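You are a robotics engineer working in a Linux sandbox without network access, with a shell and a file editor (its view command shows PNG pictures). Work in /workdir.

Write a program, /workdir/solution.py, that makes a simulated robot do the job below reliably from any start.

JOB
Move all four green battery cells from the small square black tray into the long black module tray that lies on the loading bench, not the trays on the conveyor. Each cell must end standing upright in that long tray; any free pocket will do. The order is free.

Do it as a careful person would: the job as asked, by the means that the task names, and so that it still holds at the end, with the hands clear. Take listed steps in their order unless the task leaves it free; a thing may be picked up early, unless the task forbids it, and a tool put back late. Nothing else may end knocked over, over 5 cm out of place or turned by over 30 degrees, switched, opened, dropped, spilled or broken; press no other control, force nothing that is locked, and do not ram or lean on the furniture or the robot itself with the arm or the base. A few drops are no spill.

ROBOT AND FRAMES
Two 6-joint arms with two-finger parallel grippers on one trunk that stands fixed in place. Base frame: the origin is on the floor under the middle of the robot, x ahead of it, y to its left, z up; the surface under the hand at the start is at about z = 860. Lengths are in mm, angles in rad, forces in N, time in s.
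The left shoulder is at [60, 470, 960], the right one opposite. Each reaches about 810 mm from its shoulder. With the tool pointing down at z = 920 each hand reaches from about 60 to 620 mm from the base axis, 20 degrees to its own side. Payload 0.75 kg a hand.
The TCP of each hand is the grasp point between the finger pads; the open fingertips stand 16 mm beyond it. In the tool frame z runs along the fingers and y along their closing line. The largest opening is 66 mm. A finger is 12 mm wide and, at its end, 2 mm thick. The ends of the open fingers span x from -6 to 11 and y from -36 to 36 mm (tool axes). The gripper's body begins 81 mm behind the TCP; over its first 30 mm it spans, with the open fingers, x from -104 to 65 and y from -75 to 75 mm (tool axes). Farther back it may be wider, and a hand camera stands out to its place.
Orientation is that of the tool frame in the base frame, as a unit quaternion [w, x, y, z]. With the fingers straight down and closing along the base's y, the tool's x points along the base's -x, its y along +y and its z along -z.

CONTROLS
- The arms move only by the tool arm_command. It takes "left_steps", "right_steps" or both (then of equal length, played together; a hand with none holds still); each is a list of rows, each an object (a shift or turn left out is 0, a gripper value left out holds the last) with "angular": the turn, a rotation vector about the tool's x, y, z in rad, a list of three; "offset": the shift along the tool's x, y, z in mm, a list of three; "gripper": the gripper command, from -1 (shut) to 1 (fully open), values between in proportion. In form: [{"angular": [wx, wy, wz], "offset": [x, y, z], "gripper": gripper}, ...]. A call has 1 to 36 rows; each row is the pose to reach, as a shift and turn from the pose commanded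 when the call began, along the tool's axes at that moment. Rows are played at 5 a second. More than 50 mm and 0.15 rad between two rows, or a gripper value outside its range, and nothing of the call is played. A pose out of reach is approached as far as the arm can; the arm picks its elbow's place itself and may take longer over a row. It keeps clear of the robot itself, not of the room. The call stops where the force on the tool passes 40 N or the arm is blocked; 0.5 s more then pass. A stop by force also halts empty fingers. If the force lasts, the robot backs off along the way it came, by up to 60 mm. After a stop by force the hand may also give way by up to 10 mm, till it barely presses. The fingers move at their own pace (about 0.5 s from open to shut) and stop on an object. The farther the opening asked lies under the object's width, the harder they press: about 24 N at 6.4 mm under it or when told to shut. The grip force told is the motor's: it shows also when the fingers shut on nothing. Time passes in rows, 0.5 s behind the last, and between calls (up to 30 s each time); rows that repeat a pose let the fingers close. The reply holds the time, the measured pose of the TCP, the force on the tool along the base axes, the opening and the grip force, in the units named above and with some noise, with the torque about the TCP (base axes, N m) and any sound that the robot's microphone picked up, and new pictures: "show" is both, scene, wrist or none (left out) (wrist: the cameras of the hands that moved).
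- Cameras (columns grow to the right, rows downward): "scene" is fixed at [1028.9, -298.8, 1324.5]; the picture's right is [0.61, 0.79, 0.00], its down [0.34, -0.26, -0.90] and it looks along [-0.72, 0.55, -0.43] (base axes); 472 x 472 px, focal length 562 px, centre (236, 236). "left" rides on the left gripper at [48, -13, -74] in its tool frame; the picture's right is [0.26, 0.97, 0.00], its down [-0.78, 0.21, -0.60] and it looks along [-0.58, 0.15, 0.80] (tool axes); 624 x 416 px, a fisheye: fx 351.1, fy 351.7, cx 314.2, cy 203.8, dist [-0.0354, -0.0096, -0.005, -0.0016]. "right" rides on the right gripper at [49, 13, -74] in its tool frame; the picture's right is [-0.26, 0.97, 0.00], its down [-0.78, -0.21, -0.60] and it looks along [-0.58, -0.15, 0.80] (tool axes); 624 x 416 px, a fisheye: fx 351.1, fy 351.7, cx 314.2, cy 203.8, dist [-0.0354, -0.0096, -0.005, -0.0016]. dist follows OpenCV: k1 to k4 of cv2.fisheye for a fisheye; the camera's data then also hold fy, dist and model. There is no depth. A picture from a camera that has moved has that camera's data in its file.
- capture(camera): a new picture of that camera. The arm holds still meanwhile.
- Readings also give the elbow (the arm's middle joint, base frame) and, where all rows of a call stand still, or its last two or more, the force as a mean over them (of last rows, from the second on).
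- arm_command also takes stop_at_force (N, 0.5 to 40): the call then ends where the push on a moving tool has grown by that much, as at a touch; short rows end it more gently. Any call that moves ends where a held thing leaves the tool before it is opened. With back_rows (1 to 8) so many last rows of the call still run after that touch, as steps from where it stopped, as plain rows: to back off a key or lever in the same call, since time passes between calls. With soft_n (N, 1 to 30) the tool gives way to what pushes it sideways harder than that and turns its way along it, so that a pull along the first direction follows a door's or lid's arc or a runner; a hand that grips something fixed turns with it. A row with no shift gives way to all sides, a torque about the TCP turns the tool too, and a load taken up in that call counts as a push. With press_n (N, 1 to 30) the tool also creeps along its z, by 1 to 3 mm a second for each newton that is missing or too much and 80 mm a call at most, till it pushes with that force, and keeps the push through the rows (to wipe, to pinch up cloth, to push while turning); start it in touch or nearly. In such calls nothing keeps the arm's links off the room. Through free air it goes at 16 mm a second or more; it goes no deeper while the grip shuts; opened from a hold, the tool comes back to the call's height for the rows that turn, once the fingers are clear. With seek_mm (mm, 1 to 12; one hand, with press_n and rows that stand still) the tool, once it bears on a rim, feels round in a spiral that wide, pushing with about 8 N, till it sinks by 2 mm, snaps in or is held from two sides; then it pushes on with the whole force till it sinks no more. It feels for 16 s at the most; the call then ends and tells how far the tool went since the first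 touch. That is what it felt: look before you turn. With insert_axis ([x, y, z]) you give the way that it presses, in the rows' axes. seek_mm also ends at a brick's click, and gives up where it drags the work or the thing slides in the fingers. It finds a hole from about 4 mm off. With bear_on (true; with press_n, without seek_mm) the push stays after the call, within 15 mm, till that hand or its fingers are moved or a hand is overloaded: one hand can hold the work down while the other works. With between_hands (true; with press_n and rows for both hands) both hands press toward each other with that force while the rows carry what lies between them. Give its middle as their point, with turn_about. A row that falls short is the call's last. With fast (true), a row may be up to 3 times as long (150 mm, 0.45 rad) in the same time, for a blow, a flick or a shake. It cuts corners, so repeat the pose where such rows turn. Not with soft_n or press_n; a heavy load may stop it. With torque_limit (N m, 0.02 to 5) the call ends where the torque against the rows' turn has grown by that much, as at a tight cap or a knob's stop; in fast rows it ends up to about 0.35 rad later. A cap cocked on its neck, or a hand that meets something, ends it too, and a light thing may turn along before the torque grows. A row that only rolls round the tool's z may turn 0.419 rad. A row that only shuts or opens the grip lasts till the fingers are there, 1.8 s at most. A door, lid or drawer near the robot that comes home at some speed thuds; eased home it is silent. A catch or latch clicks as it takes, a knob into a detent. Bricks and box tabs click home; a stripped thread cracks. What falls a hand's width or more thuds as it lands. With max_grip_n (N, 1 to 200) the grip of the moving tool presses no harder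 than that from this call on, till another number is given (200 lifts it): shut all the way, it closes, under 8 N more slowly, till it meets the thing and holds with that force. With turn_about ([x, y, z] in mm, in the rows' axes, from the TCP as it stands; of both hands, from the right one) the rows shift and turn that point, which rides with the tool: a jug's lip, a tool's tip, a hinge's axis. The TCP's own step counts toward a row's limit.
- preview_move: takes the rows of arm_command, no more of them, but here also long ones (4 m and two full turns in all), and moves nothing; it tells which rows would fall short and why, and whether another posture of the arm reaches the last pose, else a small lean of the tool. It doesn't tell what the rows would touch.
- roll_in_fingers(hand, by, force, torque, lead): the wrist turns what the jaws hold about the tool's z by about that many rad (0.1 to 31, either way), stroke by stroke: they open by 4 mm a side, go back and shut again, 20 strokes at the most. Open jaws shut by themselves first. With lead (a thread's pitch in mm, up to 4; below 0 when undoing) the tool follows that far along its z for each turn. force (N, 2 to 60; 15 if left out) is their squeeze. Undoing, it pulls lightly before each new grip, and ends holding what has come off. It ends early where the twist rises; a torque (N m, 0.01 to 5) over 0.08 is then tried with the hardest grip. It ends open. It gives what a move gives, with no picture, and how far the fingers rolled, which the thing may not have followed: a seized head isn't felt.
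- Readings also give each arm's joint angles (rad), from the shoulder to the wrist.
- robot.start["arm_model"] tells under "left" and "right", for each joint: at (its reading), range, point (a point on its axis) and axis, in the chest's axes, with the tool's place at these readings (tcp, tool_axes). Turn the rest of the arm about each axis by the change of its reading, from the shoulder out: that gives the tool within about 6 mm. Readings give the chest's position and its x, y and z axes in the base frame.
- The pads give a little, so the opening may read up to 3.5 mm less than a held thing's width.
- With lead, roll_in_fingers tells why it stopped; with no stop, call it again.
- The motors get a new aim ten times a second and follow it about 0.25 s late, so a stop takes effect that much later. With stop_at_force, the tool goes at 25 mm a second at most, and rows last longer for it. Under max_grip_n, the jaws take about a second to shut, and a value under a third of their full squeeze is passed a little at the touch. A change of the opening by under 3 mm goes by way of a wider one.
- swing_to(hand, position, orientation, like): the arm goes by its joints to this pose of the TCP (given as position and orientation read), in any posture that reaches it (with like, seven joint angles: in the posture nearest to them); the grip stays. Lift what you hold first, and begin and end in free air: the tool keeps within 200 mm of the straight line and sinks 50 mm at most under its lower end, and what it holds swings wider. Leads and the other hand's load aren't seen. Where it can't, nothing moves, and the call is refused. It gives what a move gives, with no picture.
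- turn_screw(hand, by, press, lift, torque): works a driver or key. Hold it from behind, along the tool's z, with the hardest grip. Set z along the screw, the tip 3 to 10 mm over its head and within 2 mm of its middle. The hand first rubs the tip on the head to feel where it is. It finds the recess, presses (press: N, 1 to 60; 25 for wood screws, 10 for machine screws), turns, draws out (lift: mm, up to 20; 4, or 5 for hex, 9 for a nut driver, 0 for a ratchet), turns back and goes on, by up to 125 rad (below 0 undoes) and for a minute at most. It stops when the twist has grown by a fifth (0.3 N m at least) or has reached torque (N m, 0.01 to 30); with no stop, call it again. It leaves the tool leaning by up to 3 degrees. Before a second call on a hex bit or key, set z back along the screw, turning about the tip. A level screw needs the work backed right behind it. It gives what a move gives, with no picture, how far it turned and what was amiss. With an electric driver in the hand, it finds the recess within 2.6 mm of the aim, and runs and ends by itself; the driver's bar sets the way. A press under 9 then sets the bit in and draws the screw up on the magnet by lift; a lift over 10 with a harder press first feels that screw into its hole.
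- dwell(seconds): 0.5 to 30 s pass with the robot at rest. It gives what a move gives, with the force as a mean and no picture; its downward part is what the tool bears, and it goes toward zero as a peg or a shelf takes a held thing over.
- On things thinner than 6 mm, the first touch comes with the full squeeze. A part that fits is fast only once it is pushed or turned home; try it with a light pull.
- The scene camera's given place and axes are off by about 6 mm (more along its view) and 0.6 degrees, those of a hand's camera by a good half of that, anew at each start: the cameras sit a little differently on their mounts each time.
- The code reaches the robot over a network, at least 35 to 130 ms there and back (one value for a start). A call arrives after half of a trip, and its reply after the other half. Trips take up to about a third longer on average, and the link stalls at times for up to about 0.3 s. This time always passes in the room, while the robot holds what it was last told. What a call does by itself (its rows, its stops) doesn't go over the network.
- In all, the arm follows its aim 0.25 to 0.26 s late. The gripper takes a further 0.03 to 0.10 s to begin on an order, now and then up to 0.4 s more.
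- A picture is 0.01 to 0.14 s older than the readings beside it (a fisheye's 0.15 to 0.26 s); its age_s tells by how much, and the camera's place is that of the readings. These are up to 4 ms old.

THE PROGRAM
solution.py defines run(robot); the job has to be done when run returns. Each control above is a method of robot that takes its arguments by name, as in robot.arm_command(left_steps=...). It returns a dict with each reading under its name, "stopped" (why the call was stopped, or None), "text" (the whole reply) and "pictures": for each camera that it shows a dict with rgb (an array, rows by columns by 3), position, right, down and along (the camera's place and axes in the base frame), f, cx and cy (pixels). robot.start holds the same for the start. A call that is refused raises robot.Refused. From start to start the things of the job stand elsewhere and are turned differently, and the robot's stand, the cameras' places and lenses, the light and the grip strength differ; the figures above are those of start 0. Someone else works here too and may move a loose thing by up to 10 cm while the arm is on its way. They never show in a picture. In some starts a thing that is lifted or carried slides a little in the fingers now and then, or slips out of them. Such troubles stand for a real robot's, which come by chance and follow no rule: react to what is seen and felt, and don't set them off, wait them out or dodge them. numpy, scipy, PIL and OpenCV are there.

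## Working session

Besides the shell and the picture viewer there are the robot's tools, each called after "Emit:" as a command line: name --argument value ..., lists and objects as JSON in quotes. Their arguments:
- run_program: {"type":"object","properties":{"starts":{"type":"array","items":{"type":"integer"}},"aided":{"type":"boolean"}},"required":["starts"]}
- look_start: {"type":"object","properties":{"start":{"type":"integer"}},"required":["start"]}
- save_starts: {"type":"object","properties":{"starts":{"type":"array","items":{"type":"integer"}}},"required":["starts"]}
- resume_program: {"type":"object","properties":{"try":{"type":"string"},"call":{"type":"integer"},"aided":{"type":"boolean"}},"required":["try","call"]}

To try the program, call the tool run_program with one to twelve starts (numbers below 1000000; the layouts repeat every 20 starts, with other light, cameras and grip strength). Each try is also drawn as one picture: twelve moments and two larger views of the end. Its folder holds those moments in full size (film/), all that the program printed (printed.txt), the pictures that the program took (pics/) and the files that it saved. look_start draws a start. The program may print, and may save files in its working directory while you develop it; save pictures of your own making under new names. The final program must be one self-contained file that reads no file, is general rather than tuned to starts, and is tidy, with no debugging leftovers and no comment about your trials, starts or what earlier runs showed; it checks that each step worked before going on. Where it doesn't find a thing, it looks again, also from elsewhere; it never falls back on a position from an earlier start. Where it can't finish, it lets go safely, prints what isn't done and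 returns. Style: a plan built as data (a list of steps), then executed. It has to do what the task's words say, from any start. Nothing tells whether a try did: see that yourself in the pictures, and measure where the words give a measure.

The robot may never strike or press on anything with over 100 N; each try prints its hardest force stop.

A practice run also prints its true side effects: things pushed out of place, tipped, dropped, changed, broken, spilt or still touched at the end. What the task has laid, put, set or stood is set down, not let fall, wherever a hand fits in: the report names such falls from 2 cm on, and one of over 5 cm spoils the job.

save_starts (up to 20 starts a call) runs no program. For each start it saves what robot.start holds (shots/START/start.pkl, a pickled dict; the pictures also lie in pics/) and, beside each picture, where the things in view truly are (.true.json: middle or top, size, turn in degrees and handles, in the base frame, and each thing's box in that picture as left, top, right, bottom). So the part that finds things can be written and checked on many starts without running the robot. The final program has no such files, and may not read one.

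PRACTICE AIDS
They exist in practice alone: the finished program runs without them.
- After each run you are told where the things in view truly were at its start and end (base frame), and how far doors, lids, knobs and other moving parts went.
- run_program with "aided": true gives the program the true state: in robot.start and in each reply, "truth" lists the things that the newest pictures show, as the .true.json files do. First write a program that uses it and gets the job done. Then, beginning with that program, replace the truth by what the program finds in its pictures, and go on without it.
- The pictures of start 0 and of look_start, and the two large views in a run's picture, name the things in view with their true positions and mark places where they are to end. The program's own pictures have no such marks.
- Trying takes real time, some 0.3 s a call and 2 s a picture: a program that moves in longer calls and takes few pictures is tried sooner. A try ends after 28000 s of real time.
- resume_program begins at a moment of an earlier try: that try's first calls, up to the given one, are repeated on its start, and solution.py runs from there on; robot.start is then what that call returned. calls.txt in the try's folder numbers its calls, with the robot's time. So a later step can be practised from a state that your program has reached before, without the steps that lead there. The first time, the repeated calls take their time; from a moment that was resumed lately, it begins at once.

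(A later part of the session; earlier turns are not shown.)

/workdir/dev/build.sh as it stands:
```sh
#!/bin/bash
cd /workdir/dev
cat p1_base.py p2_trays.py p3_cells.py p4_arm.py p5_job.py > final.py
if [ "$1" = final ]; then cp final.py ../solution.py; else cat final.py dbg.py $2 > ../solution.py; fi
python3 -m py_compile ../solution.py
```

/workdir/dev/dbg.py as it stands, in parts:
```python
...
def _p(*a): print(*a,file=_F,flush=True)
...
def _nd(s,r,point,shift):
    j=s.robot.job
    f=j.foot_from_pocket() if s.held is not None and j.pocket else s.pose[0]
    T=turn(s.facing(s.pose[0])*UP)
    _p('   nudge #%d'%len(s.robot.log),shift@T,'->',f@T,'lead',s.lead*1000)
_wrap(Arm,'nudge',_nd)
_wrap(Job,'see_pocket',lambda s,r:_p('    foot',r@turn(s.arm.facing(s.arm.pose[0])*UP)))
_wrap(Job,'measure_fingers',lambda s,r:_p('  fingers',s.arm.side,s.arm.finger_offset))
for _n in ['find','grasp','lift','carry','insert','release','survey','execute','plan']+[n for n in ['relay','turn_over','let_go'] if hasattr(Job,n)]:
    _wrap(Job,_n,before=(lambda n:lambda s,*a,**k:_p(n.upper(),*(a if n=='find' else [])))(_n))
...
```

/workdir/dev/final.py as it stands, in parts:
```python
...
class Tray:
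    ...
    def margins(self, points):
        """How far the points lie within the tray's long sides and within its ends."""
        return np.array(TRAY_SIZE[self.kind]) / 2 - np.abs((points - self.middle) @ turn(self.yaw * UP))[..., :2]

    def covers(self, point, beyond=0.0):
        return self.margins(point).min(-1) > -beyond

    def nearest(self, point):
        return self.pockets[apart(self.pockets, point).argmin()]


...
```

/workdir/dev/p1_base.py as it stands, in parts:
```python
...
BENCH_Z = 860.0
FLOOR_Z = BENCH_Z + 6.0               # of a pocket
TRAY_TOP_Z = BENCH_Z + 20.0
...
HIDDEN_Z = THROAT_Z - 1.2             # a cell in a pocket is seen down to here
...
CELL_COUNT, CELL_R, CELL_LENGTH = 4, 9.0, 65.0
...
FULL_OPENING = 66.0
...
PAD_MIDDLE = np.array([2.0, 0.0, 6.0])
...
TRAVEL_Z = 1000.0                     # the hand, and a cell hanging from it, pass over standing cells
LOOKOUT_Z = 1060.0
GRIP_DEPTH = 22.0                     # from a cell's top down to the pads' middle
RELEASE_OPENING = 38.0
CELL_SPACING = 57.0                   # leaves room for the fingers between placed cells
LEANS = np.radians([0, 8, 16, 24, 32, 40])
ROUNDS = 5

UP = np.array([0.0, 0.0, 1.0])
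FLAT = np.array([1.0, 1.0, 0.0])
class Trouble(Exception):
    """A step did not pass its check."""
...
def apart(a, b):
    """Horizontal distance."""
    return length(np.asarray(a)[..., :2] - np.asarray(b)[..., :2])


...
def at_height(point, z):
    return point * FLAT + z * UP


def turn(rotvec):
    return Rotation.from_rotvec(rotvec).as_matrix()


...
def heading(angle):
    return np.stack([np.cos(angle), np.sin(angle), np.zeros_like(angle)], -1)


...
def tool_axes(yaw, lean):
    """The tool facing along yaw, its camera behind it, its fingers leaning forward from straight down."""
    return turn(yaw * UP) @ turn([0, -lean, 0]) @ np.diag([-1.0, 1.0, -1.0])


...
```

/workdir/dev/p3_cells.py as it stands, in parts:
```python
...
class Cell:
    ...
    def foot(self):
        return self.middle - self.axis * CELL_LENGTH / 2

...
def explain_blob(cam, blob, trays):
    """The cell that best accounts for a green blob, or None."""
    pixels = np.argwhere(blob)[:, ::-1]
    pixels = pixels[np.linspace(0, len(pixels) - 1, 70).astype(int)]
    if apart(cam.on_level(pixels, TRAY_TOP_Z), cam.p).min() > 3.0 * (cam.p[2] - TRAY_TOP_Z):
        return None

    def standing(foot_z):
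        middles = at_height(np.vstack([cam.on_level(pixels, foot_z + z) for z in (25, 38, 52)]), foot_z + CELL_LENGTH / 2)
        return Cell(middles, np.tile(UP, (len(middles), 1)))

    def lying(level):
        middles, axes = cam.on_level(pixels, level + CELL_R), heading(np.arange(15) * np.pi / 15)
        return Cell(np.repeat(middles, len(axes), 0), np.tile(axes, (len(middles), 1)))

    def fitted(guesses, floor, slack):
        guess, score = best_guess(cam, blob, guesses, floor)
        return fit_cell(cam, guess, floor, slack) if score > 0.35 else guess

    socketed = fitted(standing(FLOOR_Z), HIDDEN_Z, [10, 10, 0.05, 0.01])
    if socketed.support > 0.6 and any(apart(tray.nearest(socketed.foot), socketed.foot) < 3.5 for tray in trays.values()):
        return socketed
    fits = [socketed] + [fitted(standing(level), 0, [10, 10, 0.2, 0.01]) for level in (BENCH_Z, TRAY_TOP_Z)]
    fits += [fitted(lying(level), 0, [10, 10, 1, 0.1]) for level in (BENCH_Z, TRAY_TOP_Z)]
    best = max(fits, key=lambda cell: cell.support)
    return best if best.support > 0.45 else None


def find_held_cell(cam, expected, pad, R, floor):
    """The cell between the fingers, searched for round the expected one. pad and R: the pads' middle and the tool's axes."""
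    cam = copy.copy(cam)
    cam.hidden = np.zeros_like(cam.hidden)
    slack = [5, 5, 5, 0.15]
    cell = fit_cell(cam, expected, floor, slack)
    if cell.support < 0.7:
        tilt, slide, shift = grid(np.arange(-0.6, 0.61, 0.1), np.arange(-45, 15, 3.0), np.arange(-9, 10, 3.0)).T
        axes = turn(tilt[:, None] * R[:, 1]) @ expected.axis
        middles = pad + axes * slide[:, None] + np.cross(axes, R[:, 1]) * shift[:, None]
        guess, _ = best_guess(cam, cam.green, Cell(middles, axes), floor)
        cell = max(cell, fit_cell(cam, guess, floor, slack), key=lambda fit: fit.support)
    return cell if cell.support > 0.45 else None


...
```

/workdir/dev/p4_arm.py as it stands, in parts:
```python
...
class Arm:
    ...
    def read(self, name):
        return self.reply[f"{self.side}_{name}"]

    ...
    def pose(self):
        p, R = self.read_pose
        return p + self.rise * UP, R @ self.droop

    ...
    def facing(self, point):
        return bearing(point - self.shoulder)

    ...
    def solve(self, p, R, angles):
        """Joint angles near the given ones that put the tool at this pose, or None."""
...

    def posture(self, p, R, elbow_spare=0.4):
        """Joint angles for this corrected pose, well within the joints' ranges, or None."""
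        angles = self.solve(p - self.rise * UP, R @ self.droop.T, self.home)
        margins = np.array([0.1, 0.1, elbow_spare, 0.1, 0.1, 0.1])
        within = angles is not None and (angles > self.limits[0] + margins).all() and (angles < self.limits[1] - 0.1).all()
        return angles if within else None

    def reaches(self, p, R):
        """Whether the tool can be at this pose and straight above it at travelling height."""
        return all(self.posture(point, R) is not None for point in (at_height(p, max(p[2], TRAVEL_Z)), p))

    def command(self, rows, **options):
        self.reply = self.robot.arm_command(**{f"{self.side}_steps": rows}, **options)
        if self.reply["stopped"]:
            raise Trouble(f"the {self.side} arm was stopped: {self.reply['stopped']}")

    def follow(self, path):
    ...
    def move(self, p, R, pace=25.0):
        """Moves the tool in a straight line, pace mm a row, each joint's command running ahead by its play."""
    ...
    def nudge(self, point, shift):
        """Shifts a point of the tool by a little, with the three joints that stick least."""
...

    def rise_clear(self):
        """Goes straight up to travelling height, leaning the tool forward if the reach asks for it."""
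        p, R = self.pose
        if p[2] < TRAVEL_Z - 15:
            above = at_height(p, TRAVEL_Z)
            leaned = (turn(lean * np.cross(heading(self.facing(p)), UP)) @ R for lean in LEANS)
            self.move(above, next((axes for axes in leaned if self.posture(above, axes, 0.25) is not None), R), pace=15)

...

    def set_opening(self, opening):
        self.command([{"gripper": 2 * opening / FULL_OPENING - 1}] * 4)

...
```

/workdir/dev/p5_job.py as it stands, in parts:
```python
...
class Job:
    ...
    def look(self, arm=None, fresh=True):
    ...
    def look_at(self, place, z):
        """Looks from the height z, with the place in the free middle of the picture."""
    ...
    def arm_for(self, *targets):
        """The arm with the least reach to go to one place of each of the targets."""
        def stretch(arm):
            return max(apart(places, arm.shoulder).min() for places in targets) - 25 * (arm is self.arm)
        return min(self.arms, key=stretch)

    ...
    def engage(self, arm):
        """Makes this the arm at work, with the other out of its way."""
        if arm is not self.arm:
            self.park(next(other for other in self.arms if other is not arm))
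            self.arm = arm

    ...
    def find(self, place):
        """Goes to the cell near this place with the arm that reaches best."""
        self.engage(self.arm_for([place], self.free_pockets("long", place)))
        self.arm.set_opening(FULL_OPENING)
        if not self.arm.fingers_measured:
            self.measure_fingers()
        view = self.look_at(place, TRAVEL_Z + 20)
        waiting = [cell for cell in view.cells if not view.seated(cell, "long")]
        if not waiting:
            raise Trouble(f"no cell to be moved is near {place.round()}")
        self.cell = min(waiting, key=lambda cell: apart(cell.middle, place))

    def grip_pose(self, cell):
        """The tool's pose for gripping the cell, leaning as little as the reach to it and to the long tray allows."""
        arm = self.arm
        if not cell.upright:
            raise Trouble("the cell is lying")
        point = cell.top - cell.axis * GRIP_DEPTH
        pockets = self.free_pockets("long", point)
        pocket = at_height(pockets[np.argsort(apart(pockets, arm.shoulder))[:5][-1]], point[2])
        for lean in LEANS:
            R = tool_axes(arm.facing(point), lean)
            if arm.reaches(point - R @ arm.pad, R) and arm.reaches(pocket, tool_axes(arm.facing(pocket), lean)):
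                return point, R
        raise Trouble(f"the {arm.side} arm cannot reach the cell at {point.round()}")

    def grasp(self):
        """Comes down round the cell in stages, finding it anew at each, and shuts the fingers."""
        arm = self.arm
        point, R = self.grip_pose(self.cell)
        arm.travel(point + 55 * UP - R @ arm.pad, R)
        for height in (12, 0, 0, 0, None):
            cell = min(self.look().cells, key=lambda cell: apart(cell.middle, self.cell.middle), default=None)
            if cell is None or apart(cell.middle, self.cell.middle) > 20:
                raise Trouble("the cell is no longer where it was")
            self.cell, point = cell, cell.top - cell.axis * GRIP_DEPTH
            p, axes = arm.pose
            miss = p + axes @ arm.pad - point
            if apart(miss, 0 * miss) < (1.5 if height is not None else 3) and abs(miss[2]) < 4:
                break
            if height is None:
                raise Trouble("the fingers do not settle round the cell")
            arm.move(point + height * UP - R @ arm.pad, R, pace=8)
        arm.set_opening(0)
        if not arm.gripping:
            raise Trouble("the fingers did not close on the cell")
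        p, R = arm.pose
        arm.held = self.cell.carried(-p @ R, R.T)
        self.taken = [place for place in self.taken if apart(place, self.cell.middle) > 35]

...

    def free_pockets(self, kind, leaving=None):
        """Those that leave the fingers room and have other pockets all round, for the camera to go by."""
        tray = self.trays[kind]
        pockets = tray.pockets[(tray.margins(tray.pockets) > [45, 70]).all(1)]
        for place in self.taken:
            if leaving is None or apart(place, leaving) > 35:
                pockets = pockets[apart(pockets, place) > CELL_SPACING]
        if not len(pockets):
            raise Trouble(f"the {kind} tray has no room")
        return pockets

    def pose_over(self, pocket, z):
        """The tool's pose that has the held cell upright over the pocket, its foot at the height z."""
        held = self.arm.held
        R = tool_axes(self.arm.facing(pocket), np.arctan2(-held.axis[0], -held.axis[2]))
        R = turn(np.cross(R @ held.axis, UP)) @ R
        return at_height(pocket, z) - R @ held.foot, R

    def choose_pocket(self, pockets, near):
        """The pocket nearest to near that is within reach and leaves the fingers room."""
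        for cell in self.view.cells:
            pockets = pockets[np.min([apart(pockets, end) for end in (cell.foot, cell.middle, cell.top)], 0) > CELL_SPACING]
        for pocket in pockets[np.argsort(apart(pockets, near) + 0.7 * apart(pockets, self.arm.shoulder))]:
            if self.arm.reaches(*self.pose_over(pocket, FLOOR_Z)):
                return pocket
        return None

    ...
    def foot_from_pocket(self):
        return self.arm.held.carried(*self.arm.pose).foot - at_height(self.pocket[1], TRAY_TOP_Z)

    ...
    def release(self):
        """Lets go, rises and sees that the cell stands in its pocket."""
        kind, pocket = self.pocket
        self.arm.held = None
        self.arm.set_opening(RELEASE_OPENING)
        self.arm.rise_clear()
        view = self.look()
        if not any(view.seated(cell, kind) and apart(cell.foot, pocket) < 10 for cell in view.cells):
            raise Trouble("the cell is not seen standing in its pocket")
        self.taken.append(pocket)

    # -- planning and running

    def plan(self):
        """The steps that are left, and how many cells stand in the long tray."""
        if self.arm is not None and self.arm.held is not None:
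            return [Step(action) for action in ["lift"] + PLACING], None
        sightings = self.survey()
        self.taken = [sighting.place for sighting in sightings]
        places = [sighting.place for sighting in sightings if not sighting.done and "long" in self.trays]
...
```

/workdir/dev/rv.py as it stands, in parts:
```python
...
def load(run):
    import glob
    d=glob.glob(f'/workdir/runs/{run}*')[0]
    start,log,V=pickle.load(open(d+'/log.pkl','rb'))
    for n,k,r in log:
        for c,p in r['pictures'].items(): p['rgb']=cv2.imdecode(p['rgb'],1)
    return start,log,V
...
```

```bash
cd /workdir/dev; cat > t12.py <<'E'
import json,glob,collections,numpy as np
D=collections.defaultdict(list)
for f in glob.glob('/workdir/shots/*/pics/*.true.json')+glob.glob('/workdir/shots/*/*.true.json'):
    j=json.load(open(f))
    things=j if isinstance(j,list) else j.get('things',j)
    for t in (things if isinstance(things,list) else [dict(name=k,**v) for k,v in things.items()]):
        D[t.get('name')].append(t)
for k,v in D.items():
    key=[q for q in v[0] if 'middle' in q or 'top' in q]
    try:
        m=np.array([t[key[0]] for t in v],float); print(k,len(v),key,m.min(0).round(),m.max(0).round(),v[0].get('size'))
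    except Exception as e: print(k,len(v),str(v[0])[:300])
E
python3 t12.py
```

```text
green battery cell 240 ['foot_top_z'] [866. 931.] [866. 931.] [18.0, 18.0, 65.0]
module tray 120 {'name': 'module tray', 'top': [515.0, -94.0, 866.0], 'size': [180.0, 500.0], 'yaw': -180.0}
spare tray 60 ['foot_top_z'] [860. 880.] [860. 880.] [192.0, 188.0, 20.0]
kitchen scale tare button 33 {'name': 'kitchen scale tare button', 'centre': [709.0, 55.0, 879.0], 'handles': [[709.0, 55.0, 881.0]], 'moves': 'slides', 'axis': [0.0, 0.0, -1.0], 'now': -0.0, 'shut_open': [0.0, 2.0]}
kitchen scale 3 ['foot_top_z'] [860. 878.] [860. 878.] [170.0, 220.0, 18.0]
marker pen 15 ['foot_top_z'] [860. 878.] [860. 878.] [135.0, 20.0, 18.0]
charger start button 18 {'name': 'charger start button', 'centre': [655.0, -266.0, 904.0], 'handles': [[655.0, -266.0, 908.0]], 'moves': 'slides', 'axis': [0.0, 0.0, -1.0], 'now': -0.0, 'shut_open': [0.0, 4.0], 'box': [101, 228, 108, 233]}
charger mode switch 9 {'name': 'charger mode switch', 'centre': [712.0, -279.0, 912.0], 'handles': [[712.0, -279.0, 918.0]], 'moves': 'turns', 'axis': [0.0, 0.0, -1.0], 'pivot': [712.0, -279.0, 900.0], 'now': 0.0, 'shut_open': [-60.0, 60.0]}
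charger lid 6 {'name': 'charger lid', 'centre': [767.0, -475.0, 1004.0], 'handles': [[803.0, -475.0, 1038.0]], 'moves': 'turns', 'axis': [0.0, 1.0, 0.0], 'pivot': [754.0, -475.0, 951.0], 'now': 100.0, 'shut_open': [0.0, 100.0], 'box': [0, 299, 27, 367]}
```

```bash
cd /workdir/dev; cp -r /workdir/dev /workdir/dev_v1; python3 - <<'E'
import re
def sub(f,a,b,cnt=1):
    s=open(f).read(); assert a in s,(f,a[:60]); open(f,'w').write(s.replace(a,b,cnt))
def between(f,a,b,new):
    s=open(f).read(); i=s.index(a); j=s.index(b,i); open(f,'w').write(s[:i]+new+s[j:])
sub('p1_base.py','GRIP_DEPTH = 22.0 ','GRIP_DEPTH = 27.0 ')
sub('p1_base.py','ROUNDS = 5','ROUNDS = 10')
sub('p1_base.py','RELEASE_OPENING = 38.0\n','RELEASE_OPENING = 38.0\nAIM_SHORT = 0.6                       # of a pocket\'s axis, since the arm gives way forward under load\n')

# cells
between('p3_cells.py','    socketed = fitted(standing(FLOOR_Z)','def find_held_cell','''    socketed = fitted(standing(FLOOR_Z), HIDDEN_Z, [10, 10, 0.05, 0.01])
    if socketed.support > 0.55 and any(apart(tray.nearest(socketed.foot), socketed.foot) < 3.5 for tray in trays.values()):
        return socketed
    on_bench = [fitted(standing(BENCH_Z), 0, [10, 10, 0.2, 0.01]), fitted(lying(BENCH_Z), 0, [10, 10, 2, 0.15])]
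    fits = [cell for cell in on_bench if not any(tray.covers(cell.middle) for tray in trays.values())]
    best = max(fits + [socketed, fitted(lying(TRAY_TOP_Z), 0, [10, 10, 2, 0.15])], key=lambda cell: cell.support)
    return best if best.support > 0.45 else None


''')

# arm
between('p4_arm.py','    def posture(','    def command(','''    def posture(self, p, R, elbow_spare=0.4):
        """Joint angles for this corrected pose, well within the joints' ranges and with the wrist bent, or None."""
        angles = self.solve(p - self.rise * UP, R @ self.droop.T, self.home)
        low, high = self.limits[0] + [0.1, 0.1, elbow_spare, 0.1, 0.1, 0.1], self.limits[1] - 0.1
        return angles if angles is not None and (low < angles).all() and (angles < high).all() and angles[4] > 0.25 else None

    def reaches(self, p, R):
        """Whether the tool can be at this pose and straight above it at travelling height."""
        return all(self.posture(point, R) is not None for point in (at_height(p, max(p[2], TRAVEL_Z)), p))

    def place_of(self, point):
        p, R = self.pose
        return p + R @ point

''')
sub('p4_arm.py','''        if self.reply["stopped"]:
''','''        if self.reply["stopped"]:
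            self.lead = np.zeros(6)
''')
between('p4_arm.py','    def rise_clear(','    def set_opening(','''    def feel_down(self, point, aim, free_z):
        """Lowers a point of the tool in small steps, steering it at each, till it is at aim or bears on something.

        The way is free down to free_z; that stretch shows how much of the force read is the joints' friction."""
        step, friction, unspent = 2.2, 4.0, 0.0
        for _ in range(30):
            before = self.place_of(point)
            if before[2] < aim[2] + 0.5:
                return
            self.nudge(point, 0.8 * (aim - before) * FLAT - step * UP)
            z, push = self.place_of(point)[2], self.read("wrist_force")[2]
            unspent = max(0.0, unspent + step + 1.5 * (z - before[2]))
            if z > free_z and unspent < 15:
                friction = max(friction, push)
            elif unspent > (15 if before[2] > free_z else 5.5) or push > friction + 4:
                return
            elif before[2] > free_z:
                unspent = 0.0

    def above(self, p, R):
        """The pose over this one at travelling height, leaning as much farther forward as the reach asks."""
        hanging = 0.0 if self.held is None else -(R @ self.held.foot)[2] - CELL_LENGTH + GRIP_DEPTH - PAD_MIDDLE[2]
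        top = at_height(p, max(p[2], TRAVEL_Z + max(hanging, 0.0)))
        leaned = (turn(lean * np.cross(heading(self.facing(p)), UP)) @ R for lean in LEANS)
        return top, next((axes for axes in leaned if self.posture(top, axes, 0.25) is not None), R)

    def rise_clear(self):
        top, R = self.above(*self.pose)
        if self.pose[0][2] < top[2] - 12:
            self.move(top, R, pace=15)

    def travel(self, p, R):
        """Goes up, across at travelling height and down."""
        self.rise_clear()
        top, axes = self.above(p, R)
        self.move(top, axes)
        if p[2] < top[2] or not np.allclose(axes, R):
            self.move(p, R, pace=15)

''')

# job
between('p5_job.py','    def grip_pose(','    def grasp(','''    def grip_pose(self, cell):
        """The tool's pose for gripping the cell, leaning as little as the reach to it and to the long tray allows."""
        arm = self.arm
        if not cell.upright:
            raise Trouble("the cell is lying")
        point = cell.top - cell.axis * GRIP_DEPTH
        pockets = at_height(self.free_pockets(point)[:6], point[2])
        for lean in LEANS:
            R = tool_axes(arm.facing(point), lean)
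            if arm.reaches(point - R @ arm.pad, R) and any(arm.reaches(p, tool_axes(arm.facing(p), lean)) for p in pockets):
                return point, R
        raise Trouble(f"the {arm.side} arm cannot reach the cell at {point.round()}")

''')
sub('p5_job.py','self.engage(self.arm_for([place], self.free_pockets("long", place)))','self.engage(self.arm_for([place], self.free_pockets(place)))')
between('p5_job.py','    def free_pockets(','    def pose_over(','''    def free_pockets(self, leaving=None):
        """The long tray's pockets that leave the fingers room, best first: near the arm, but with
        other pockets all round for the camera to go by. leaving: the place of a cell that is not in the way."""
        tray = self.trays["long"]
        pockets = tray.pockets[tray.margins(tray.pockets)[:, 1] > 45]
        for place in self.taken:
            if leaving is None or apart(place, leaving) > 35:
                pockets = pockets[apart(pockets, place) > CELL_SPACING]
        if not len(pockets):
            raise Trouble("the long tray has no room")
        edginess = np.maximum([45, 70] - tray.margins(pockets), 0).sum(1)
        return pockets[np.argsort(apart(pockets, self.arm.shoulder) + 1.3 * edginess)]

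''')
between('p5_job.py','    def choose_pocket(','    # -- planning','''    def first_in_reach(self, pockets):
        for pocket in pockets[:25]:
            if self.arm.posture(*self.pose_over(pocket, TRAY_TOP_Z + 35)) is not None:
                return pocket
        return None

    def carry(self):
        """Takes the cell over a pocket that is seen to be free."""
        for _ in range(4):
            wanted = self.first_in_reach(self.free_pockets())
            if wanted is None:
                break
            view = self.look_at(wanted, TRAVEL_Z + 10)
            self.taken += [cell.middle for cell in view.cells]
            pockets = self.free_pockets()
            if "long" in view.trays:
                empty = cKDTree(view.pockets).query(pockets)[0] < 2
                self.pocket = self.first_in_reach(pockets[empty & (apart(pockets, wanted) < 70)])
                if self.pocket is not None:
                    self.arm.travel(*self.pose_over(self.pocket, TRAY_TOP_Z + 35))
                    return
        self.stand()
        raise Trouble("no free pocket of the long tray is in sight and reach")

    def see_pocket(self):
        """Finds the pocket and the held cell anew. Gives the height of the cell's foot."""
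        tray = self.look().trays.get("long")
        if tray is None or apart(tray.nearest(self.pocket), self.pocket) > 7:
            raise Trouble("the pocket is no longer where it was")
        self.pocket = tray.nearest(self.pocket)
        return self.view.held.foot[2]

    def insert(self):
        """Lowers the cell to the pocket's floor; where it misses the mouth, it starts over."""
        arm = self.arm
        z = self.see_pocket()
        if any(apart(cell.middle, self.pocket) < CELL_SPACING - 15 for cell in self.view.cells):
            raise Trouble("another cell is too near the pocket")
        for _ in range(12):
            if z > TRAY_TOP_Z - 5:
                arm.move(*self.pose_over(self.pocket, TRAY_TOP_Z + 13), pace=5)
                self.see_pocket()
            aim = at_height(self.pocket, FLOOR_Z) - AIM_SHORT * heading(arm.facing(self.pocket))
            arm.feel_down(arm.held.foot, aim, TRAY_TOP_Z + 1)
            z = self.see_pocket()
            if z < FLOOR_Z + 2:
                return
        raise Trouble("the cell does not go into the pocket")

    def release(self):
        """Lets go, rises and sees that the cell stands in its pocket."""
        self.arm.held = None
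        self.arm.set_opening(RELEASE_OPENING)
        view = self.look_at(self.pocket, TRAVEL_Z + 10)
        seated = [cell for cell in view.cells if view.seated(cell, "long") and apart(cell.foot, self.pocket) < 15]
        if not seated:
            raise Trouble("the cell is not seen standing in its pocket")
        self.taken.append(seated[0].middle)

    def stand(self):
        raise Trouble("stand")

''')
sub('p5_job.py','''            arm.set_opening(RELEASE_OPENING)
            arm.rise_clear()

    def run''','''            arm.set_opening(max(arm.read("grip_width"), RELEASE_OPENING))
            arm.rise_clear()

    def run''')
sub('p4_arm.py','self.command([{"gripper": 2 * opening / FULL_OPENING - 1}] * 4)','self.command([{"gripper": min(2 * opening / FULL_OPENING - 1, 1.0)}] * 4)')
# dbg
sub('dbg.py','f=j.foot_from_pocket() if s.held is not None and j.pocket else s.pose[0]','f=s.place_of(point)-(at_height(j.pocket,TRAY_TOP_Z) if s.held is not None and j.pocket is not None else 0)')
sub('dbg.py',"'lead',s.lead*1000)","'Fz',s.read('wrist_force')[2])")
sub('dbg.py',"_p('    foot',r@turn(","_p('    foot',(s.view.held.foot-at_height(s.pocket,TRAY_TOP_Z))@turn(")
sub('dbg.py',"['relay','turn_over','let_go']","['stand','let_go']")
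E
./build.sh dbg; sed -n '/def feel_down/,/def above/p' p4_arm.py
```

```text
    def feel_down(self, point, aim, free_z):
        """Lowers a point of the tool in small steps, steering it at each, till it is at aim or bears on something.

        The way is free down to free_z; that stretch shows how much of the force read is the joints' friction."""
        step, friction, unspent = 2.2, 4.0, 0.0
        for _ in range(30):
            before = self.place_of(point)
            if before[2] < aim[2] + 0.5:
                return
            self.nudge(point, 0.8 * (aim - before) * FLAT - step * UP)
            z, push = self.place_of(point)[2], self.read("wrist_force")[2]
            unspent = max(0.0, unspent + step + 1.5 * (z - before[2]))
            if z > free_z and unspent < 15:
                friction = max(friction, push)
            elif unspent > (15 if before[2] > free_z else 5.5) or push > friction + 4:
                return
            elif before[2] > free_z:
                unspent = 0.0

    def above(self, p, R):
```

```bash
cd /workdir/dev; cat > ed.py <<'E'
def sub(f,a,b,cnt=1):
    s=open(f).read(); assert a in s,(f,a[:60]); open(f,'w').write(s.replace(a,b,cnt))
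def between(f,a,b,new):
    s=open(f).read(); i=s.index(a); j=s.index(b,i); open(f,'w').write(s[:i]+new+s[j:])
E
python3 - <<'E'
from ed import *
between('p4_arm.py','            unspent = max(0.0, unspent + step','    def above','''            if z > free_z:
                friction = max(friction, push)
                continue
            unspent = max(0.0, unspent + step + 1.5 * (z - before[2]))
            if unspent > 5.5 or push > friction + 4:
                return

''')
E
./build.sh dbg
```

```text
(no output)
```

Emit:
run_program --starts '[9,10,16,11,18,19,20,21,22,23,24,25]'

```text
start 9: the program ran to its end; ended at 206 s after 156 calls; force stops 0; side effects: near cell is still touched; picture: runs/009_start9/film.png
truly, at the start (base frame, mm): green battery cell middle [417.0, -70.0, 898.0], turned 180.0 degrees; module tray top [611.0, -67.0, 866.0], turned 180.0 degrees; green battery cell middle [293.0, -70.0, 898.0], turned 180.0 degrees; green battery cell middle [406.0, -193.0, 898.0], turned -180.0 degrees; green battery cell middle [282.0, -193.0, 898.0], turned 180.0 degrees; spare tray middle [360.0, -131.0, 870.0], turned 180.0 degrees; module tray middle [611.0, -67.0, 870.0], turned 180.0 degrees
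truly, at the end (base frame, mm): green battery cell middle [416.0, -71.0, 898.0], turned 179.0 degrees; module tray top [611.0, -67.0, 866.0], turned 180.0 degrees; green battery cell middle [292.0, -70.0, 898.0], turned 179.0 degrees; green battery cell middle [532.0, -252.0, 898.0], turned 164.0 degrees; green battery cell middle [294.0, -478.0, 1046.0], turned 120.0 degrees; spare tray middle [358.0, -132.0, 870.0], turned 180.0 degrees; charger start button middle [705.0, -466.0, 904.0], slid to -0.0 (shut 0.0, open 4.0)
truly, parts that move: charger start button slides from 0 (shut) to 4 (open) mm: -0 at the start, -0 to -0 on the way, -0 at the end; kitchen scale tare button slides from 0 (shut) to 2 (open) mm: -0 at the start, -0 to -0 on the way, -0 at the end; scan button slides from 0 (shut) to 4 (open) mm: -0 at the start, -0 to -0 on the way, -0 at the end; charger mode switch turns from -60 (shut) to 60 (open) degrees: 0 at the start, 0 to 0 on the way, 0 at the end; charger lid turns from 0 (shut) to 100 (open) degrees: 100 at the start, 100 to 100 on the way, 100 at the end; charger left contact pin slides from 0 (shut) to 4 (open) mm: -0 at the start, -0 to -0 on the way, -0 at the end; charger right contact pin slides from 0 (shut) to 4 (open) mm: -0 at the start, -0 to -0 on the way, -0 at the end
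Trying again: stand
Trying again: stand
Trying again: stand
Trying again: stand
Trying again: stand
Trying again: stand
Trying again: stand
Trying again: stand
Trying again: stand
Trying again: stand
placed None

start 10: the program ran to its end; ended at 264 s after 185 calls; force stops 0; side effects: none; picture: runs/009_start10/film.png
truly, at the start (base frame, mm): green battery cell middle [367.0, 218.0, 898.0], turned 180.0 degrees; module tray top [536.0, 195.0, 866.0], turned 176.0 degrees; green battery cell middle [243.0, 218.0, 898.0], turned 180.0 degrees; green battery cell middle [356.0, 96.0, 898.0], turned -180.0 degrees; green battery cell middle [233.0, 95.0, 898.0], turned 180.0 degrees; spare tray middle [310.0, 157.0, 870.0], turned 180.0 degrees; charger start button middle [655.0, -366.0, 904.0], slid to -0.0 (shut 0.0, open 4.0); module tray middle [536.0, 195.0, 870.0], turned 176.0 degrees; charger mode switch middle [712.0, -379.0, 912.0], turned to 0.0 degrees (shut -60.0, open 60.0); charger lid middle [767.0, -475.0, 1004.0], turned to 100.0 degrees (shut 0.0, open 100.0)
truly, at the end (base frame, mm): green battery cell middle [487.0, 310.0, 898.0], turned -163.0 degrees; module tray top [536.0, 195.0, 866.0], turned 176.0 degrees; green battery cell middle [482.0, 385.0, 898.0], turned -141.0 degrees; green battery cell middle [472.0, 237.0, 898.0], turned -160.0 degrees; green battery cell middle [549.0, 306.0, 898.0], turned -136.0 degrees; spare tray middle [309.0, 160.0, 870.0], turned 179.0 degrees; charger start button middle [655.0, -366.0, 904.0], slid to -0.0 (shut 0.0, open 4.0); module tray middle [536.0, 195.0, 870.0], turned 176.0 degrees
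truly, parts that move: charger start button slides from 0 (shut) to 4 (open) mm: -0 at the start, -0 to -0 on the way, -0 at the end; charger mode switch turns from -60 (shut) to 60 (open) degrees: 0 at the start, 0 to 0 on the way, 0 at the end; charger lid turns from 0 (shut) to 100 (open) degrees: 100 at the start, 100 to 100 on the way, 100 at the end; kitchen scale tare button slides from 0 (shut) to 2 (open) mm: -0 at the start, -0 to -0 on the way, -0 at the end; scan button slides from 0 (shut) to 4 (open) mm: -0 at the start, -0 to -0 on the way, -0 at the end
placed 4

start 16: the program ran to its end; ended at 261 s after 184 calls; force stops 0; side effects: none; picture: runs/009_start16/film.png
truly, at the start (base frame, mm): green battery cell middle [467.0, 124.0, 898.0], turned 180.0 degrees; module tray top [615.0, 63.0, 866.0], turned -180.0 degrees; green battery cell middle [343.0, 124.0, 898.0], turned 180.0 degrees; green battery cell middle [456.0, 2.0, 898.0], turned -180.0 degrees; green battery cell middle [333.0, 1.0, 898.0], turned 180.0 degrees; spare tray middle [410.0, 63.0, 870.0], turned 180.0 degrees; module tray middle [615.0, 63.0, 870.0], turned -180.0 degrees
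truly, at the end (base frame, mm): green battery cell middle [558.0, 175.0, 898.0], turned -172.0 degrees; module tray top [615.0, 63.0, 866.0], turned 180.0 degrees; green battery cell middle [548.0, 249.0, 898.0], turned -155.0 degrees; green battery cell middle [549.0, 100.0, 898.0], turned -169.0 degrees; green battery cell middle [620.0, 224.0, 898.0], turned -143.0 degrees
truly, parts that move: kitchen scale tare button slides from 0 (shut) to 2 (open) mm: -0 at the start, -0 to -0 on the way, -0 at the end; scan button slides from 0 (shut) to 4 (open) mm: -0 at the start, -0 to -0 on the way, -0 at the end
placed 4

start 11: the program ran to its end; ended at 185 s after 131 calls; force stops 0; side effects: near cell is still touched; picture: runs/009_start11/film.png
truly, at the start (base frame, mm): green battery cell middle [367.0, 72.0, 898.0], turned 180.0 degrees; module tray top [515.0, 11.0, 866.0], turned 180.0 degrees; green battery cell middle [243.0, 72.0, 898.0], turned 180.0 degrees; green battery cell middle [356.0, -51.0, 898.0], turned -180.0 degrees; green battery cell middle [233.0, -51.0, 898.0], turned 180.0 degrees; spare tray middle [310.0, 11.0, 870.0], turned 180.0 degrees; module tray middle [515.0, 11.0, 870.0], turned 180.0 degrees; kitchen scale tare button middle [709.0, 55.0, 879.0], slid to -0.0 (shut 0.0, open 2.0); marker pen middle [730.0, -250.0, 869.0], turned -96.0 degrees
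truly, at the end (base frame, mm): green battery cell middle [367.0, 72.0, 898.0], turned 180.0 degrees; module tray top [514.0, 10.0, 866.0], turned 180.0 degrees; green battery cell middle [243.0, 72.0, 898.0], turned 180.0 degrees; green battery cell middle [297.0, -475.0, 1055.0], turned 124.0 degrees; green battery cell middle [232.0, -51.0, 898.0], turned 180.0 degrees; charger start button middle [655.0, -416.0, 904.0], slid to -0.0 (shut 0.0, open 4.0); charger mode switch middle [712.0, -429.0, 912.0], turned to 0.0 degrees (shut -60.0, open 60.0)
truly, parts that move: kitchen scale tare button slides from 0 (shut) to 2 (open) mm: -0 at the start, -0 to -0 on the way, -0 at the end; charger mode switch turns from -60 (shut) to 60 (open) degrees: 0 at the start, 0 to 0 on the way, 0 at the end; charger start button slides from 0 (shut) to 4 (open) mm: -0 at the start, -0 to -0 on the way, -0 at the end; scan button slides from 0 (shut) to 4 (open) mm: -0 at the start, -0 to -0 on the way, -0 at the end; charger left contact pin slides from 0 (shut) to 4 (open) mm: -0 at the start, -0 to -0 on the way, -0 at the end
Trying again: the pocket is no longer where it was
Trying again: the pocket is no longer where it was
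Trying again: the pocket is no longer where it was
Trying again: the pocket is no longer where it was
Trying again: the pocket is no longer where it was
Trying again: the pocket is no longer where it was
Trying again: the pocket is no longer where it was
Trying again: the pocket is no longer where it was
Trying again: the pocket is no longer where it was
Trying again: the pocket is no longer where it was
placed None

start 18: the program ran to its end; ended at 378 s after 281 calls; force stops 0; side effects: near cell is still touched; picture: runs/009_start18/film.png
truly, at the start (base frame, mm): green battery cell middle [409.0, 21.0, 898.0], turned 180.0 degrees; module tray top [557.0, -40.0, 866.0], turned 180.0 degrees; green battery cell middle [285.0, 21.0, 898.0], turned 180.0 degrees; green battery cell middle [398.0, -102.0, 898.0], turned -180.0 degrees; green battery cell middle [275.0, -102.0, 898.0], turned 180.0 degrees; spare tray middle [352.0, -40.0, 870.0], turned 180.0 degrees; module tray middle [557.0, -40.0, 870.0], turned 180.0 degrees
truly, at the end (base frame, mm): green battery cell middle [408.0, 20.0, 898.0], turned 179.0 degrees; module tray top [555.0, -39.0, 866.0], turned -180.0 degrees; green battery cell middle [295.0, 472.0, 1042.0], turned -117.0 degrees; green battery cell middle [479.0, -175.0, 898.0], turned 169.0 degrees; green battery cell middle [510.0, -249.0, 898.0], turned 146.0 degrees; charger start button middle [655.0, -416.0, 904.0], slid to -0.0 (shut 0.0, open 4.0); charger mode switch middle [712.0, -429.0, 912.0], turned to 0.0 degrees (shut -60.0, open 60.0)
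truly, parts that move: charger start button slides from 0 (shut) to 4 (open) mm: -0 at the start, -0 to -0 on the way, -0 at the end; charger mode switch turns from -60 (shut) to 60 (open) degrees: 0 at the start, 0 to 0 on the way, 0 at the end; scan button slides from 0 (shut) to 4 (open) mm: -0 at the start, -0 to -0 on the way, -0 at the end; kitchen scale tare button slides from 0 (shut) to 2 (open) mm: -0 at the start, -0 to -0 on the way, -0 at the end; charger left contact pin slides from 0 (shut) to 4 (open) mm: -0 at the start, -0 to -0 on the way, -0 at the end; charger lid turns from 0 (shut) to 100 (open) degrees: 100 at the start, 100 to 100 on the way, 100 at the end; charger right contact pin slides from 0 (shut) to 4 (open) mm: -0 at the start, -0 to -0 on the way, -0 at the end
Trying again: the pocket is no longer where it was
Trying again: the pocket is no longer where it was
Trying again: the pocket is no longer where it was
Trying again: the pocket is no longer where it was
Trying again: the pocket is no longer where it was
Trying again: the pocket is no longer where it was
Trying again: the pocket is no longer where it was
Trying again: the pocket is no longer where it was
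Trying again: the pocket is no longer where it was
Trying again: the pocket is no longer where it was
placed None

start 19: the program ran to its end; ended at 290 s after 204 calls; force stops 0; side effects: none; picture: runs/009_start19/film.png
truly, at the start (base frame, mm): green battery cell middle [367.0, 129.0, 898.0], turned 180.0 degrees; module tray top [549.0, 85.0, 866.0], turned 180.0 degrees; green battery cell middle [243.0, 129.0, 898.0], turned 180.0 degrees; green battery cell middle [356.0, 6.0, 898.0], turned -180.0 degrees; green battery cell middle [233.0, 6.0, 898.0], turned 180.0 degrees; spare tray middle [310.0, 68.0, 870.0], turned 180.0 degrees; module tray middle [549.0, 85.0, 870.0], turned 180.0 degrees; kitchen scale tare button middle [709.0, 55.0, 879.0], slid to -0.0 (shut 0.0, open 2.0)
truly, at the end (base frame, mm): green battery cell middle [472.0, 196.0, 898.0], turned -168.0 degrees; module tray top [549.0, 85.0, 866.0], turned 180.0 degrees; green battery cell middle [483.0, 271.0, 898.0], turned -142.0 degrees; green battery cell middle [555.0, 245.0, 898.0], turned -146.0 degrees; green battery cell middle [502.0, 122.0, 898.0], turned -148.0 degrees; charger start button middle [655.0, -416.0, 904.0], slid to -0.0 (shut 0.0, open 4.0); spare tray middle [307.0, 74.0, 870.0], turned -180.0 degrees; charger mode switch middle [712.0, -429.0, 912.0], turned to 0.0 degrees (shut -60.0, open 60.0)
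truly, parts that move: kitchen scale tare button slides from 0 (shut) to 2 (open) mm: -0 at the start, -0 to -0 on the way, -0 at the end; charger start button slides from 0 (shut) to 4 (open) mm: -0 at the start, -0 to -0 on the way, -0 at the end; charger mode switch turns from -60 (shut) to 60 (open) degrees: 0 at the start, 0 to 0 on the way, 0 at the end; scan button slides from 0 (shut) to 4 (open) mm: -0 at the start, -0 to -0 on the way, -0 at the end
Trying again: the pocket is no longer where it was
Trying again: the pocket is no longer where it was
placed 4

start 20: the program ran to its end; ended at 310 s after 213 calls; force stops 0; side effects: none; picture: runs/009_start20/film.png
truly, at the start (base frame, mm): green battery cell middle [400.0, 171.0, 898.0], turned 180.0 degrees; module tray top [548.0, 110.0, 866.0], turned 180.0 degrees; green battery cell middle [276.0, 171.0, 898.0], turned 180.0 degrees; green battery cell middle [389.0, 48.0, 898.0], turned -180.0 degrees; green battery cell middle [266.0, 48.0, 898.0], turned 180.0 degrees; spare tray middle [343.0, 110.0, 870.0], turned 180.0 degrees; module tray middle [548.0, 110.0, 870.0], turned 180.0 degrees; charger start button middle [655.0, -266.0, 904.0], slid to -0.0 (shut 0.0, open 4.0); marker pen middle [730.0, -100.0, 869.0], turned -96.0 degrees; kitchen scale tare button middle [709.0, 205.0, 879.0], slid to -0.0 (shut 0.0, open 2.0); scan button middle [782.0, 40.0, 890.0], slid to -0.0 (shut 0.0, open 4.0)
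truly, at the end (base frame, mm): green battery cell middle [543.0, 295.0, 898.0], turned -156.0 degrees; module tray top [548.0, 110.0, 866.0], turned 180.0 degrees; green battery cell middle [492.0, 270.0, 898.0], turned -147.0 degrees; green battery cell middle [481.0, 196.0, 898.0], turned -160.0 degrees; green battery cell middle [543.0, 196.0, 898.0], turned -147.0 degrees; spare tray middle [340.0, 115.0, 870.0], turned -180.0 degrees; sponge middle [400.0, -870.0, 976.0]; charger start button middle [655.0, -266.0, 904.0], slid to -0.0 (shut 0.0, open 4.0)
truly, parts that move: charger start button slides from 0 (shut) to 4 (open) mm: -0 at the start, -0 to -0 on the way, -0 at the end; kitchen scale tare button slides from 0 (shut) to 2 (open) mm: -0 at the start, -0 to -0 on the way, -0 at the end; scan button slides from 0 (shut) to 4 (open) mm: -0 at the start, -0 to -0 on the way, -0 at the end
Trying again: stand
Trying again: no cell to be moved is near [557. 303. 891.]
placed 4

start 21: the program ran to its end; ended at 259 s after 180 calls; force stops 0; side effects: none; picture: runs/009_start21/film.png
truly, at the start (base frame, mm): green battery cell middle [367.0, -17.0, 898.0], turned 180.0 degrees; module tray top [529.0, -19.0, 866.0], turned 180.0 degrees; green battery cell middle [243.0, -17.0, 898.0], turned 180.0 degrees; green battery cell middle [356.0, -139.0, 898.0], turned -180.0 degrees; green battery cell middle [233.0, -140.0, 898.0], turned 180.0 degrees; spare tray middle [310.0, -78.0, 870.0], turned 180.0 degrees; module tray middle [529.0, -19.0, 870.0], turned 180.0 degrees; charger start button middle [655.0, -366.0, 904.0], slid to -0.0 (shut 0.0, open 4.0); charger mode switch middle [712.0, -379.0, 912.0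], turned to 0.0 degrees (shut -60.0, open 60.0); charger right contact pin middle [756.0, -495.0, 1026.0], slid to -0.0 (shut 0.0, open 4.0); charger lid middle [767.0, -475.0, 1004.0], turned to 100.0 degrees (shut 0.0, open 100.0); marker pen middle [730.0, -200.0, 869.0], turned -96.0 degrees; kitchen scale tare button middle [709.0, 105.0, 879.0], slid to -0.0 (shut 0.0, open 2.0)
truly, at the end (base frame, mm): green battery cell middle [533.0, -155.0, 898.0], turned 158.0 degrees; module tray top [529.0, -19.0, 866.0], turned 180.0 degrees; green battery cell middle [524.0, -229.0, 898.0], turned 139.0 degrees; green battery cell middle [472.0, -154.0, 898.0], turned 171.0 degrees; green battery cell middle [461.0, -229.0, 898.0], turned 148.0 degrees; charger start button middle [655.0, -366.0, 904.0], slid to -0.0 (shut 0.0, open 4.0); spare tray middle [304.0, -84.0, 870.0], turned -180.0 degrees; charger mode switch middle [712.0, -379.0, 912.0], turned to 0.0 degrees (shut -60.0, open 60.0)
truly, parts that move: charger start button slides from 0 (shut) to 4 (open) mm: -0 at the start, -0 to -0 on the way, -0 at the end; charger mode switch turns from -60 (shut) to 60 (open) degrees: 0 at the start, 0 to 0 on the way, 0 at the end; charger right contact pin slides from 0 (shut) to 4 (open) mm: -0 at the start, -0 to -0 on the way, -0 at the end; charger lid turns from 0 (shut) to 100 (open) degrees: 100 at the start, 100 to 100 on the way, 100 at the end; kitchen scale tare button slides from 0 (shut) to 2 (open) mm: -0 at the start, -0 to -0 on the way, -0 at the end; scan button slides from 0 (shut) to 4 (open) mm: -0 at the start, -0 to -0 on the way, -0 at the end; charger left contact pin slides from 0 (shut) to 4 (open) mm: -0 at the start, -0 to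 -0 on the way, -0 at the end
placed 4

start 22: the program ran to its end; ended at 270 s after 181 calls; force stops 0; side effects: none; picture: runs/009_start22/film.png
truly, at the start (base frame, mm): green battery cell middle [367.0, 260.0, 898.0], turned 180.0 degrees; module tray top [515.0, 199.0, 866.0], turned 180.0 degrees; green battery cell middle [243.0, 260.0, 898.0], turned 180.0 degrees; green battery cell middle [356.0, 137.0, 898.0], turned -180.0 degrees; green battery cell middle [233.0, 137.0, 898.0], turned 180.0 degrees; spare tray middle [310.0, 199.0, 870.0], turned 180.0 degrees; module tray middle [515.0, 199.0, 870.0], turned 180.0 degrees
truly, at the end (base frame, mm): green battery cell middle [457.0, 359.0, 898.0], turned -160.0 degrees; module tray top [514.0, 199.0, 866.0], turned -180.0 degrees; green battery cell middle [447.0, 285.0, 898.0], turned -160.0 degrees; green battery cell middle [499.0, 409.0, 898.0], turned -145.0 degrees; green battery cell middle [437.0, 162.0, 898.0], turned -157.0 degrees; spare tray middle [306.0, 205.0, 870.0], turned 180.0 degrees; module tray middle [514.0, 199.0, 870.0], turned -180.0 degrees
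truly, parts that move: charger start button slides from 0 (shut) to 4 (open) mm: -0 at the start, -0 to -0 on the way, -0 at the end; kitchen scale tare button slides from 0 (shut) to 2 (open) mm: -0 at the start, -0 to -0 on the way, -0 at the end; scan button slides from 0 (shut) to 4 (open) mm: -0 at the start, -0 to -0 on the way, -0 at the end
Trying again: no cell to be moved is near [740.  27. 870.]
placed 4

start 23: the program ran to its end; ended at 263 s after 201 calls; force stops 0; side effects: near cell is still touched; picture: runs/009_start23/film.png
truly, at the start (base frame, mm): green battery cell middle [367.0, -33.0, 898.0], turned 180.0 degrees; module tray top [515.0, -94.0, 866.0], turned -180.0 degrees; green battery cell middle [243.0, -33.0, 898.0], turned 180.0 degrees; green battery cell middle [356.0, -155.0, 898.0], turned -180.0 degrees; green battery cell middle [233.0, -156.0, 898.0], turned 180.0 degrees; spare tray middle [310.0, -94.0, 870.0], turned 180.0 degrees; charger start button middle [655.0, -416.0, 904.0], slid to -0.0 (shut 0.0, open 4.0); module tray middle [515.0, -94.0, 870.0], turned -180.0 degrees; charger mode switch middle [712.0, -429.0, 912.0], turned to 0.0 degrees (shut -60.0, open 60.0); marker pen middle [730.0, -250.0, 869.0], turned -96.0 degrees; charger left contact pin middle [756.0, -505.0, 1026.0], slid to -0.0 (shut 0.0, open 4.0); charger lid middle [767.0, -525.0, 1004.0], turned to 100.0 degrees (shut 0.0, open 100.0); charger right contact pin middle [756.0, -545.0, 1026.0], slid to -0.0 (shut 0.0, open 4.0); kitchen scale tare button middle [709.0, 55.0, 879.0], slid to -0.0 (shut 0.0, open 2.0); insulating tape middle [830.0, -250.0, 869.0], turned 180.0 degrees; scan button middle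 [782.0, -110.0, 890.0], slid to -0.0 (shut 0.0, open 4.0)
truly, at the end (base frame, mm): green battery cell middle [364.0, -36.0, 898.0], turned -179.0 degrees; module tray top [515.0, -94.0, 866.0], turned 180.0 degrees; green battery cell middle [297.0, -473.0, 1053.0], turned 114.0 degrees; green battery cell middle [479.0, -230.0, 898.0], turned 165.0 degrees; green battery cell middle [438.0, -279.0, 898.0], turned 145.0 degrees; spare tray middle [309.0, -98.0, 870.0], turned -179.0 degrees; charger mode switch middle [712.0, -429.0, 912.0], turned to 0.0 degrees (shut -60.0, open 60.0)
truly, parts that move: charger start button slides from 0 (shut) to 4 (open) mm: -0 at the start, -0 to -0 on the way, -0 at the end; charger mode switch turns from -60 (shut) to 60 (open) degrees: 0 at the start, 0 to 0 on the way, 0 at the end; charger left contact pin slides from 0 (shut) to 4 (open) mm: -0 at the start, -0 to -0 on the way, -0 at the end; charger lid turns from 0 (shut) to 100 (open) degrees: 100 at the start, 100 to 100 on the way, 100 at the end; charger right contact pin slides from 0 (shut) to 4 (open) mm: -0 at the start, -0 to -0 on the way, -0 at the end; kitchen scale tare button slides from 0 (shut) to 2 (open) mm: -0 at the start, -0 to -0 on the way, -0 at the end; scan button slides from 0 (shut) to 4 (open) mm: -0 at the start, -0 to -0 on the way, -0 at the end
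Trying again: the pocket is no longer where it was
Trying again: stand
Trying again: stand
Trying again: stand
Trying again: stand
Trying again: stand
Trying again: stand
Trying again: stand
Trying again: stand
placed None

start 24: the program ran to its end; ended at 234 s after 203 calls; force stops 0; side effects: near cell is still touched; picture: runs/009_start24/film.png
truly, at the start (base frame, mm): green battery cell middle [367.0, -76.0, 898.0], turned 180.0 degrees; module tray top [515.0, -137.0, 866.0], turned -180.0 degrees; green battery cell middle [243.0, -76.0, 898.0], turned 180.0 degrees; green battery cell middle [356.0, -198.0, 898.0], turned -180.0 degrees; green battery cell middle [233.0, -199.0, 898.0], turned 180.0 degrees; spare tray middle [310.0, -137.0, 870.0], turned 180.0 degrees; module tray middle [515.0, -137.0, 870.0], turned -180.0 degrees; charger start button middle [655.0, -416.0, 904.0], slid to -0.0 (shut 0.0, open 4.0); charger mode switch middle [712.0, -429.0, 912.0], turned to 0.0 degrees (shut -60.0, open 60.0); kitchen scale tare button middle [709.0, 55.0, 879.0], slid to -0.0 (shut 0.0, open 2.0)
truly, at the end (base frame, mm): green battery cell middle [366.0, -77.0, 898.0], turned 180.0 degrees; module tray top [515.0, -137.0, 866.0], turned 180.0 degrees; green battery cell middle [242.0, -76.0, 898.0], turned 179.0 degrees; green battery cell middle [448.0, -298.0, 898.0], turned 162.0 degrees; green battery cell middle [300.0, -468.0, 1038.0], turned 119.0 degrees; spare tray middle [309.0, -138.0, 870.0], turned 180.0 degrees; charger mode switch middle [712.0, -429.0, 912.0], turned to 0.0 degrees (shut -60.0, open 60.0); module tray middle [515.0, -137.0, 870.0], turned 180.0 degrees
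truly, parts that move: charger start button slides from 0 (shut) to 4 (open) mm: -0 at the start, -0 to -0 on the way, -0 at the end; charger mode switch turns from -60 (shut) to 60 (open) degrees: 0 at the start, 0 to 0 on the way, 0 at the end; kitchen scale tare button slides from 0 (shut) to 2 (open) mm: -0 at the start, -0 to -0 on the way, -0 at the end; scan button slides from 0 (shut) to 4 (open) mm: -0 at the start, -0 to -0 on the way, -0 at the end; charger lid turns from 0 (shut) to 100 (open) degrees: 100 at the start, 100 to 100 on the way, 100 at the end
Trying again: stand
Trying again: stand
Trying again: stand
Trying again: stand
Trying again: stand
Trying again: stand
Trying again: stand
Trying again: stand
Trying again: stand
Trying again: stand
placed None

start 25: the program ran to its end; ended at 210 s after 162 calls; force stops 0; side effects: near cell is still touched; picture: runs/009_start25/film.png
truly, at the start (base frame, mm): green battery cell middle [367.0, 207.0, 898.0], turned 180.0 degrees; module tray top [515.0, 146.0, 866.0], turned 180.0 degrees; green battery cell middle [243.0, 207.0, 898.0], turned 180.0 degrees; green battery cell middle [356.0, 84.0, 898.0], turned -180.0 degrees; green battery cell middle [233.0, 84.0, 898.0], turned 180.0 degrees; spare tray middle [310.0, 146.0, 870.0], turned 180.0 degrees; module tray middle [515.0, 146.0, 870.0], turned 180.0 degrees; kitchen scale tare button middle [709.0, 205.0, 879.0], slid to -0.0 (shut 0.0, open 2.0)
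truly, at the end (base frame, mm): green battery cell middle [458.0, 306.0, 898.0], turned -159.0 degrees; module tray top [515.0, 146.0, 866.0], turned 180.0 degrees; green battery cell middle [298.0, 469.0, 1057.0], turned -123.0 degrees; green battery cell middle [355.0, 85.0, 898.0], turned -179.0 degrees; green battery cell middle [232.0, 84.0, 898.0], turned -180.0 degrees; spare tray middle [309.0, 146.0, 870.0], turned -180.0 degrees; sponge middle [400.0, -870.0, 976.0]; module tray middle [515.0, 146.0, 870.0], turned 180.0 degrees; charger start button middle [655.0, -266.0, 904.0], slid to -0.0 (shut 0.0, open 4.0)
truly, parts that move: kitchen scale tare button slides from 0 (shut) to 2 (open) mm: -0 at the start, -0 to -0 on the way, -0 at the end; charger start button slides from 0 (shut) to 4 (open) mm: -0 at the start, -0 to -0 on the way, -0 at the end; scan button slides from 0 (shut) to 4 (open) mm: -0 at the start, -0 to -0 on the way, -0 at the end
Trying again: stand
Trying again: stand
Trying again: stand
Trying again: stand
Trying again: stand
Trying again: stand
Trying again: stand
Trying again: stand
Trying again: stand
Trying again: stand
placed None
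```

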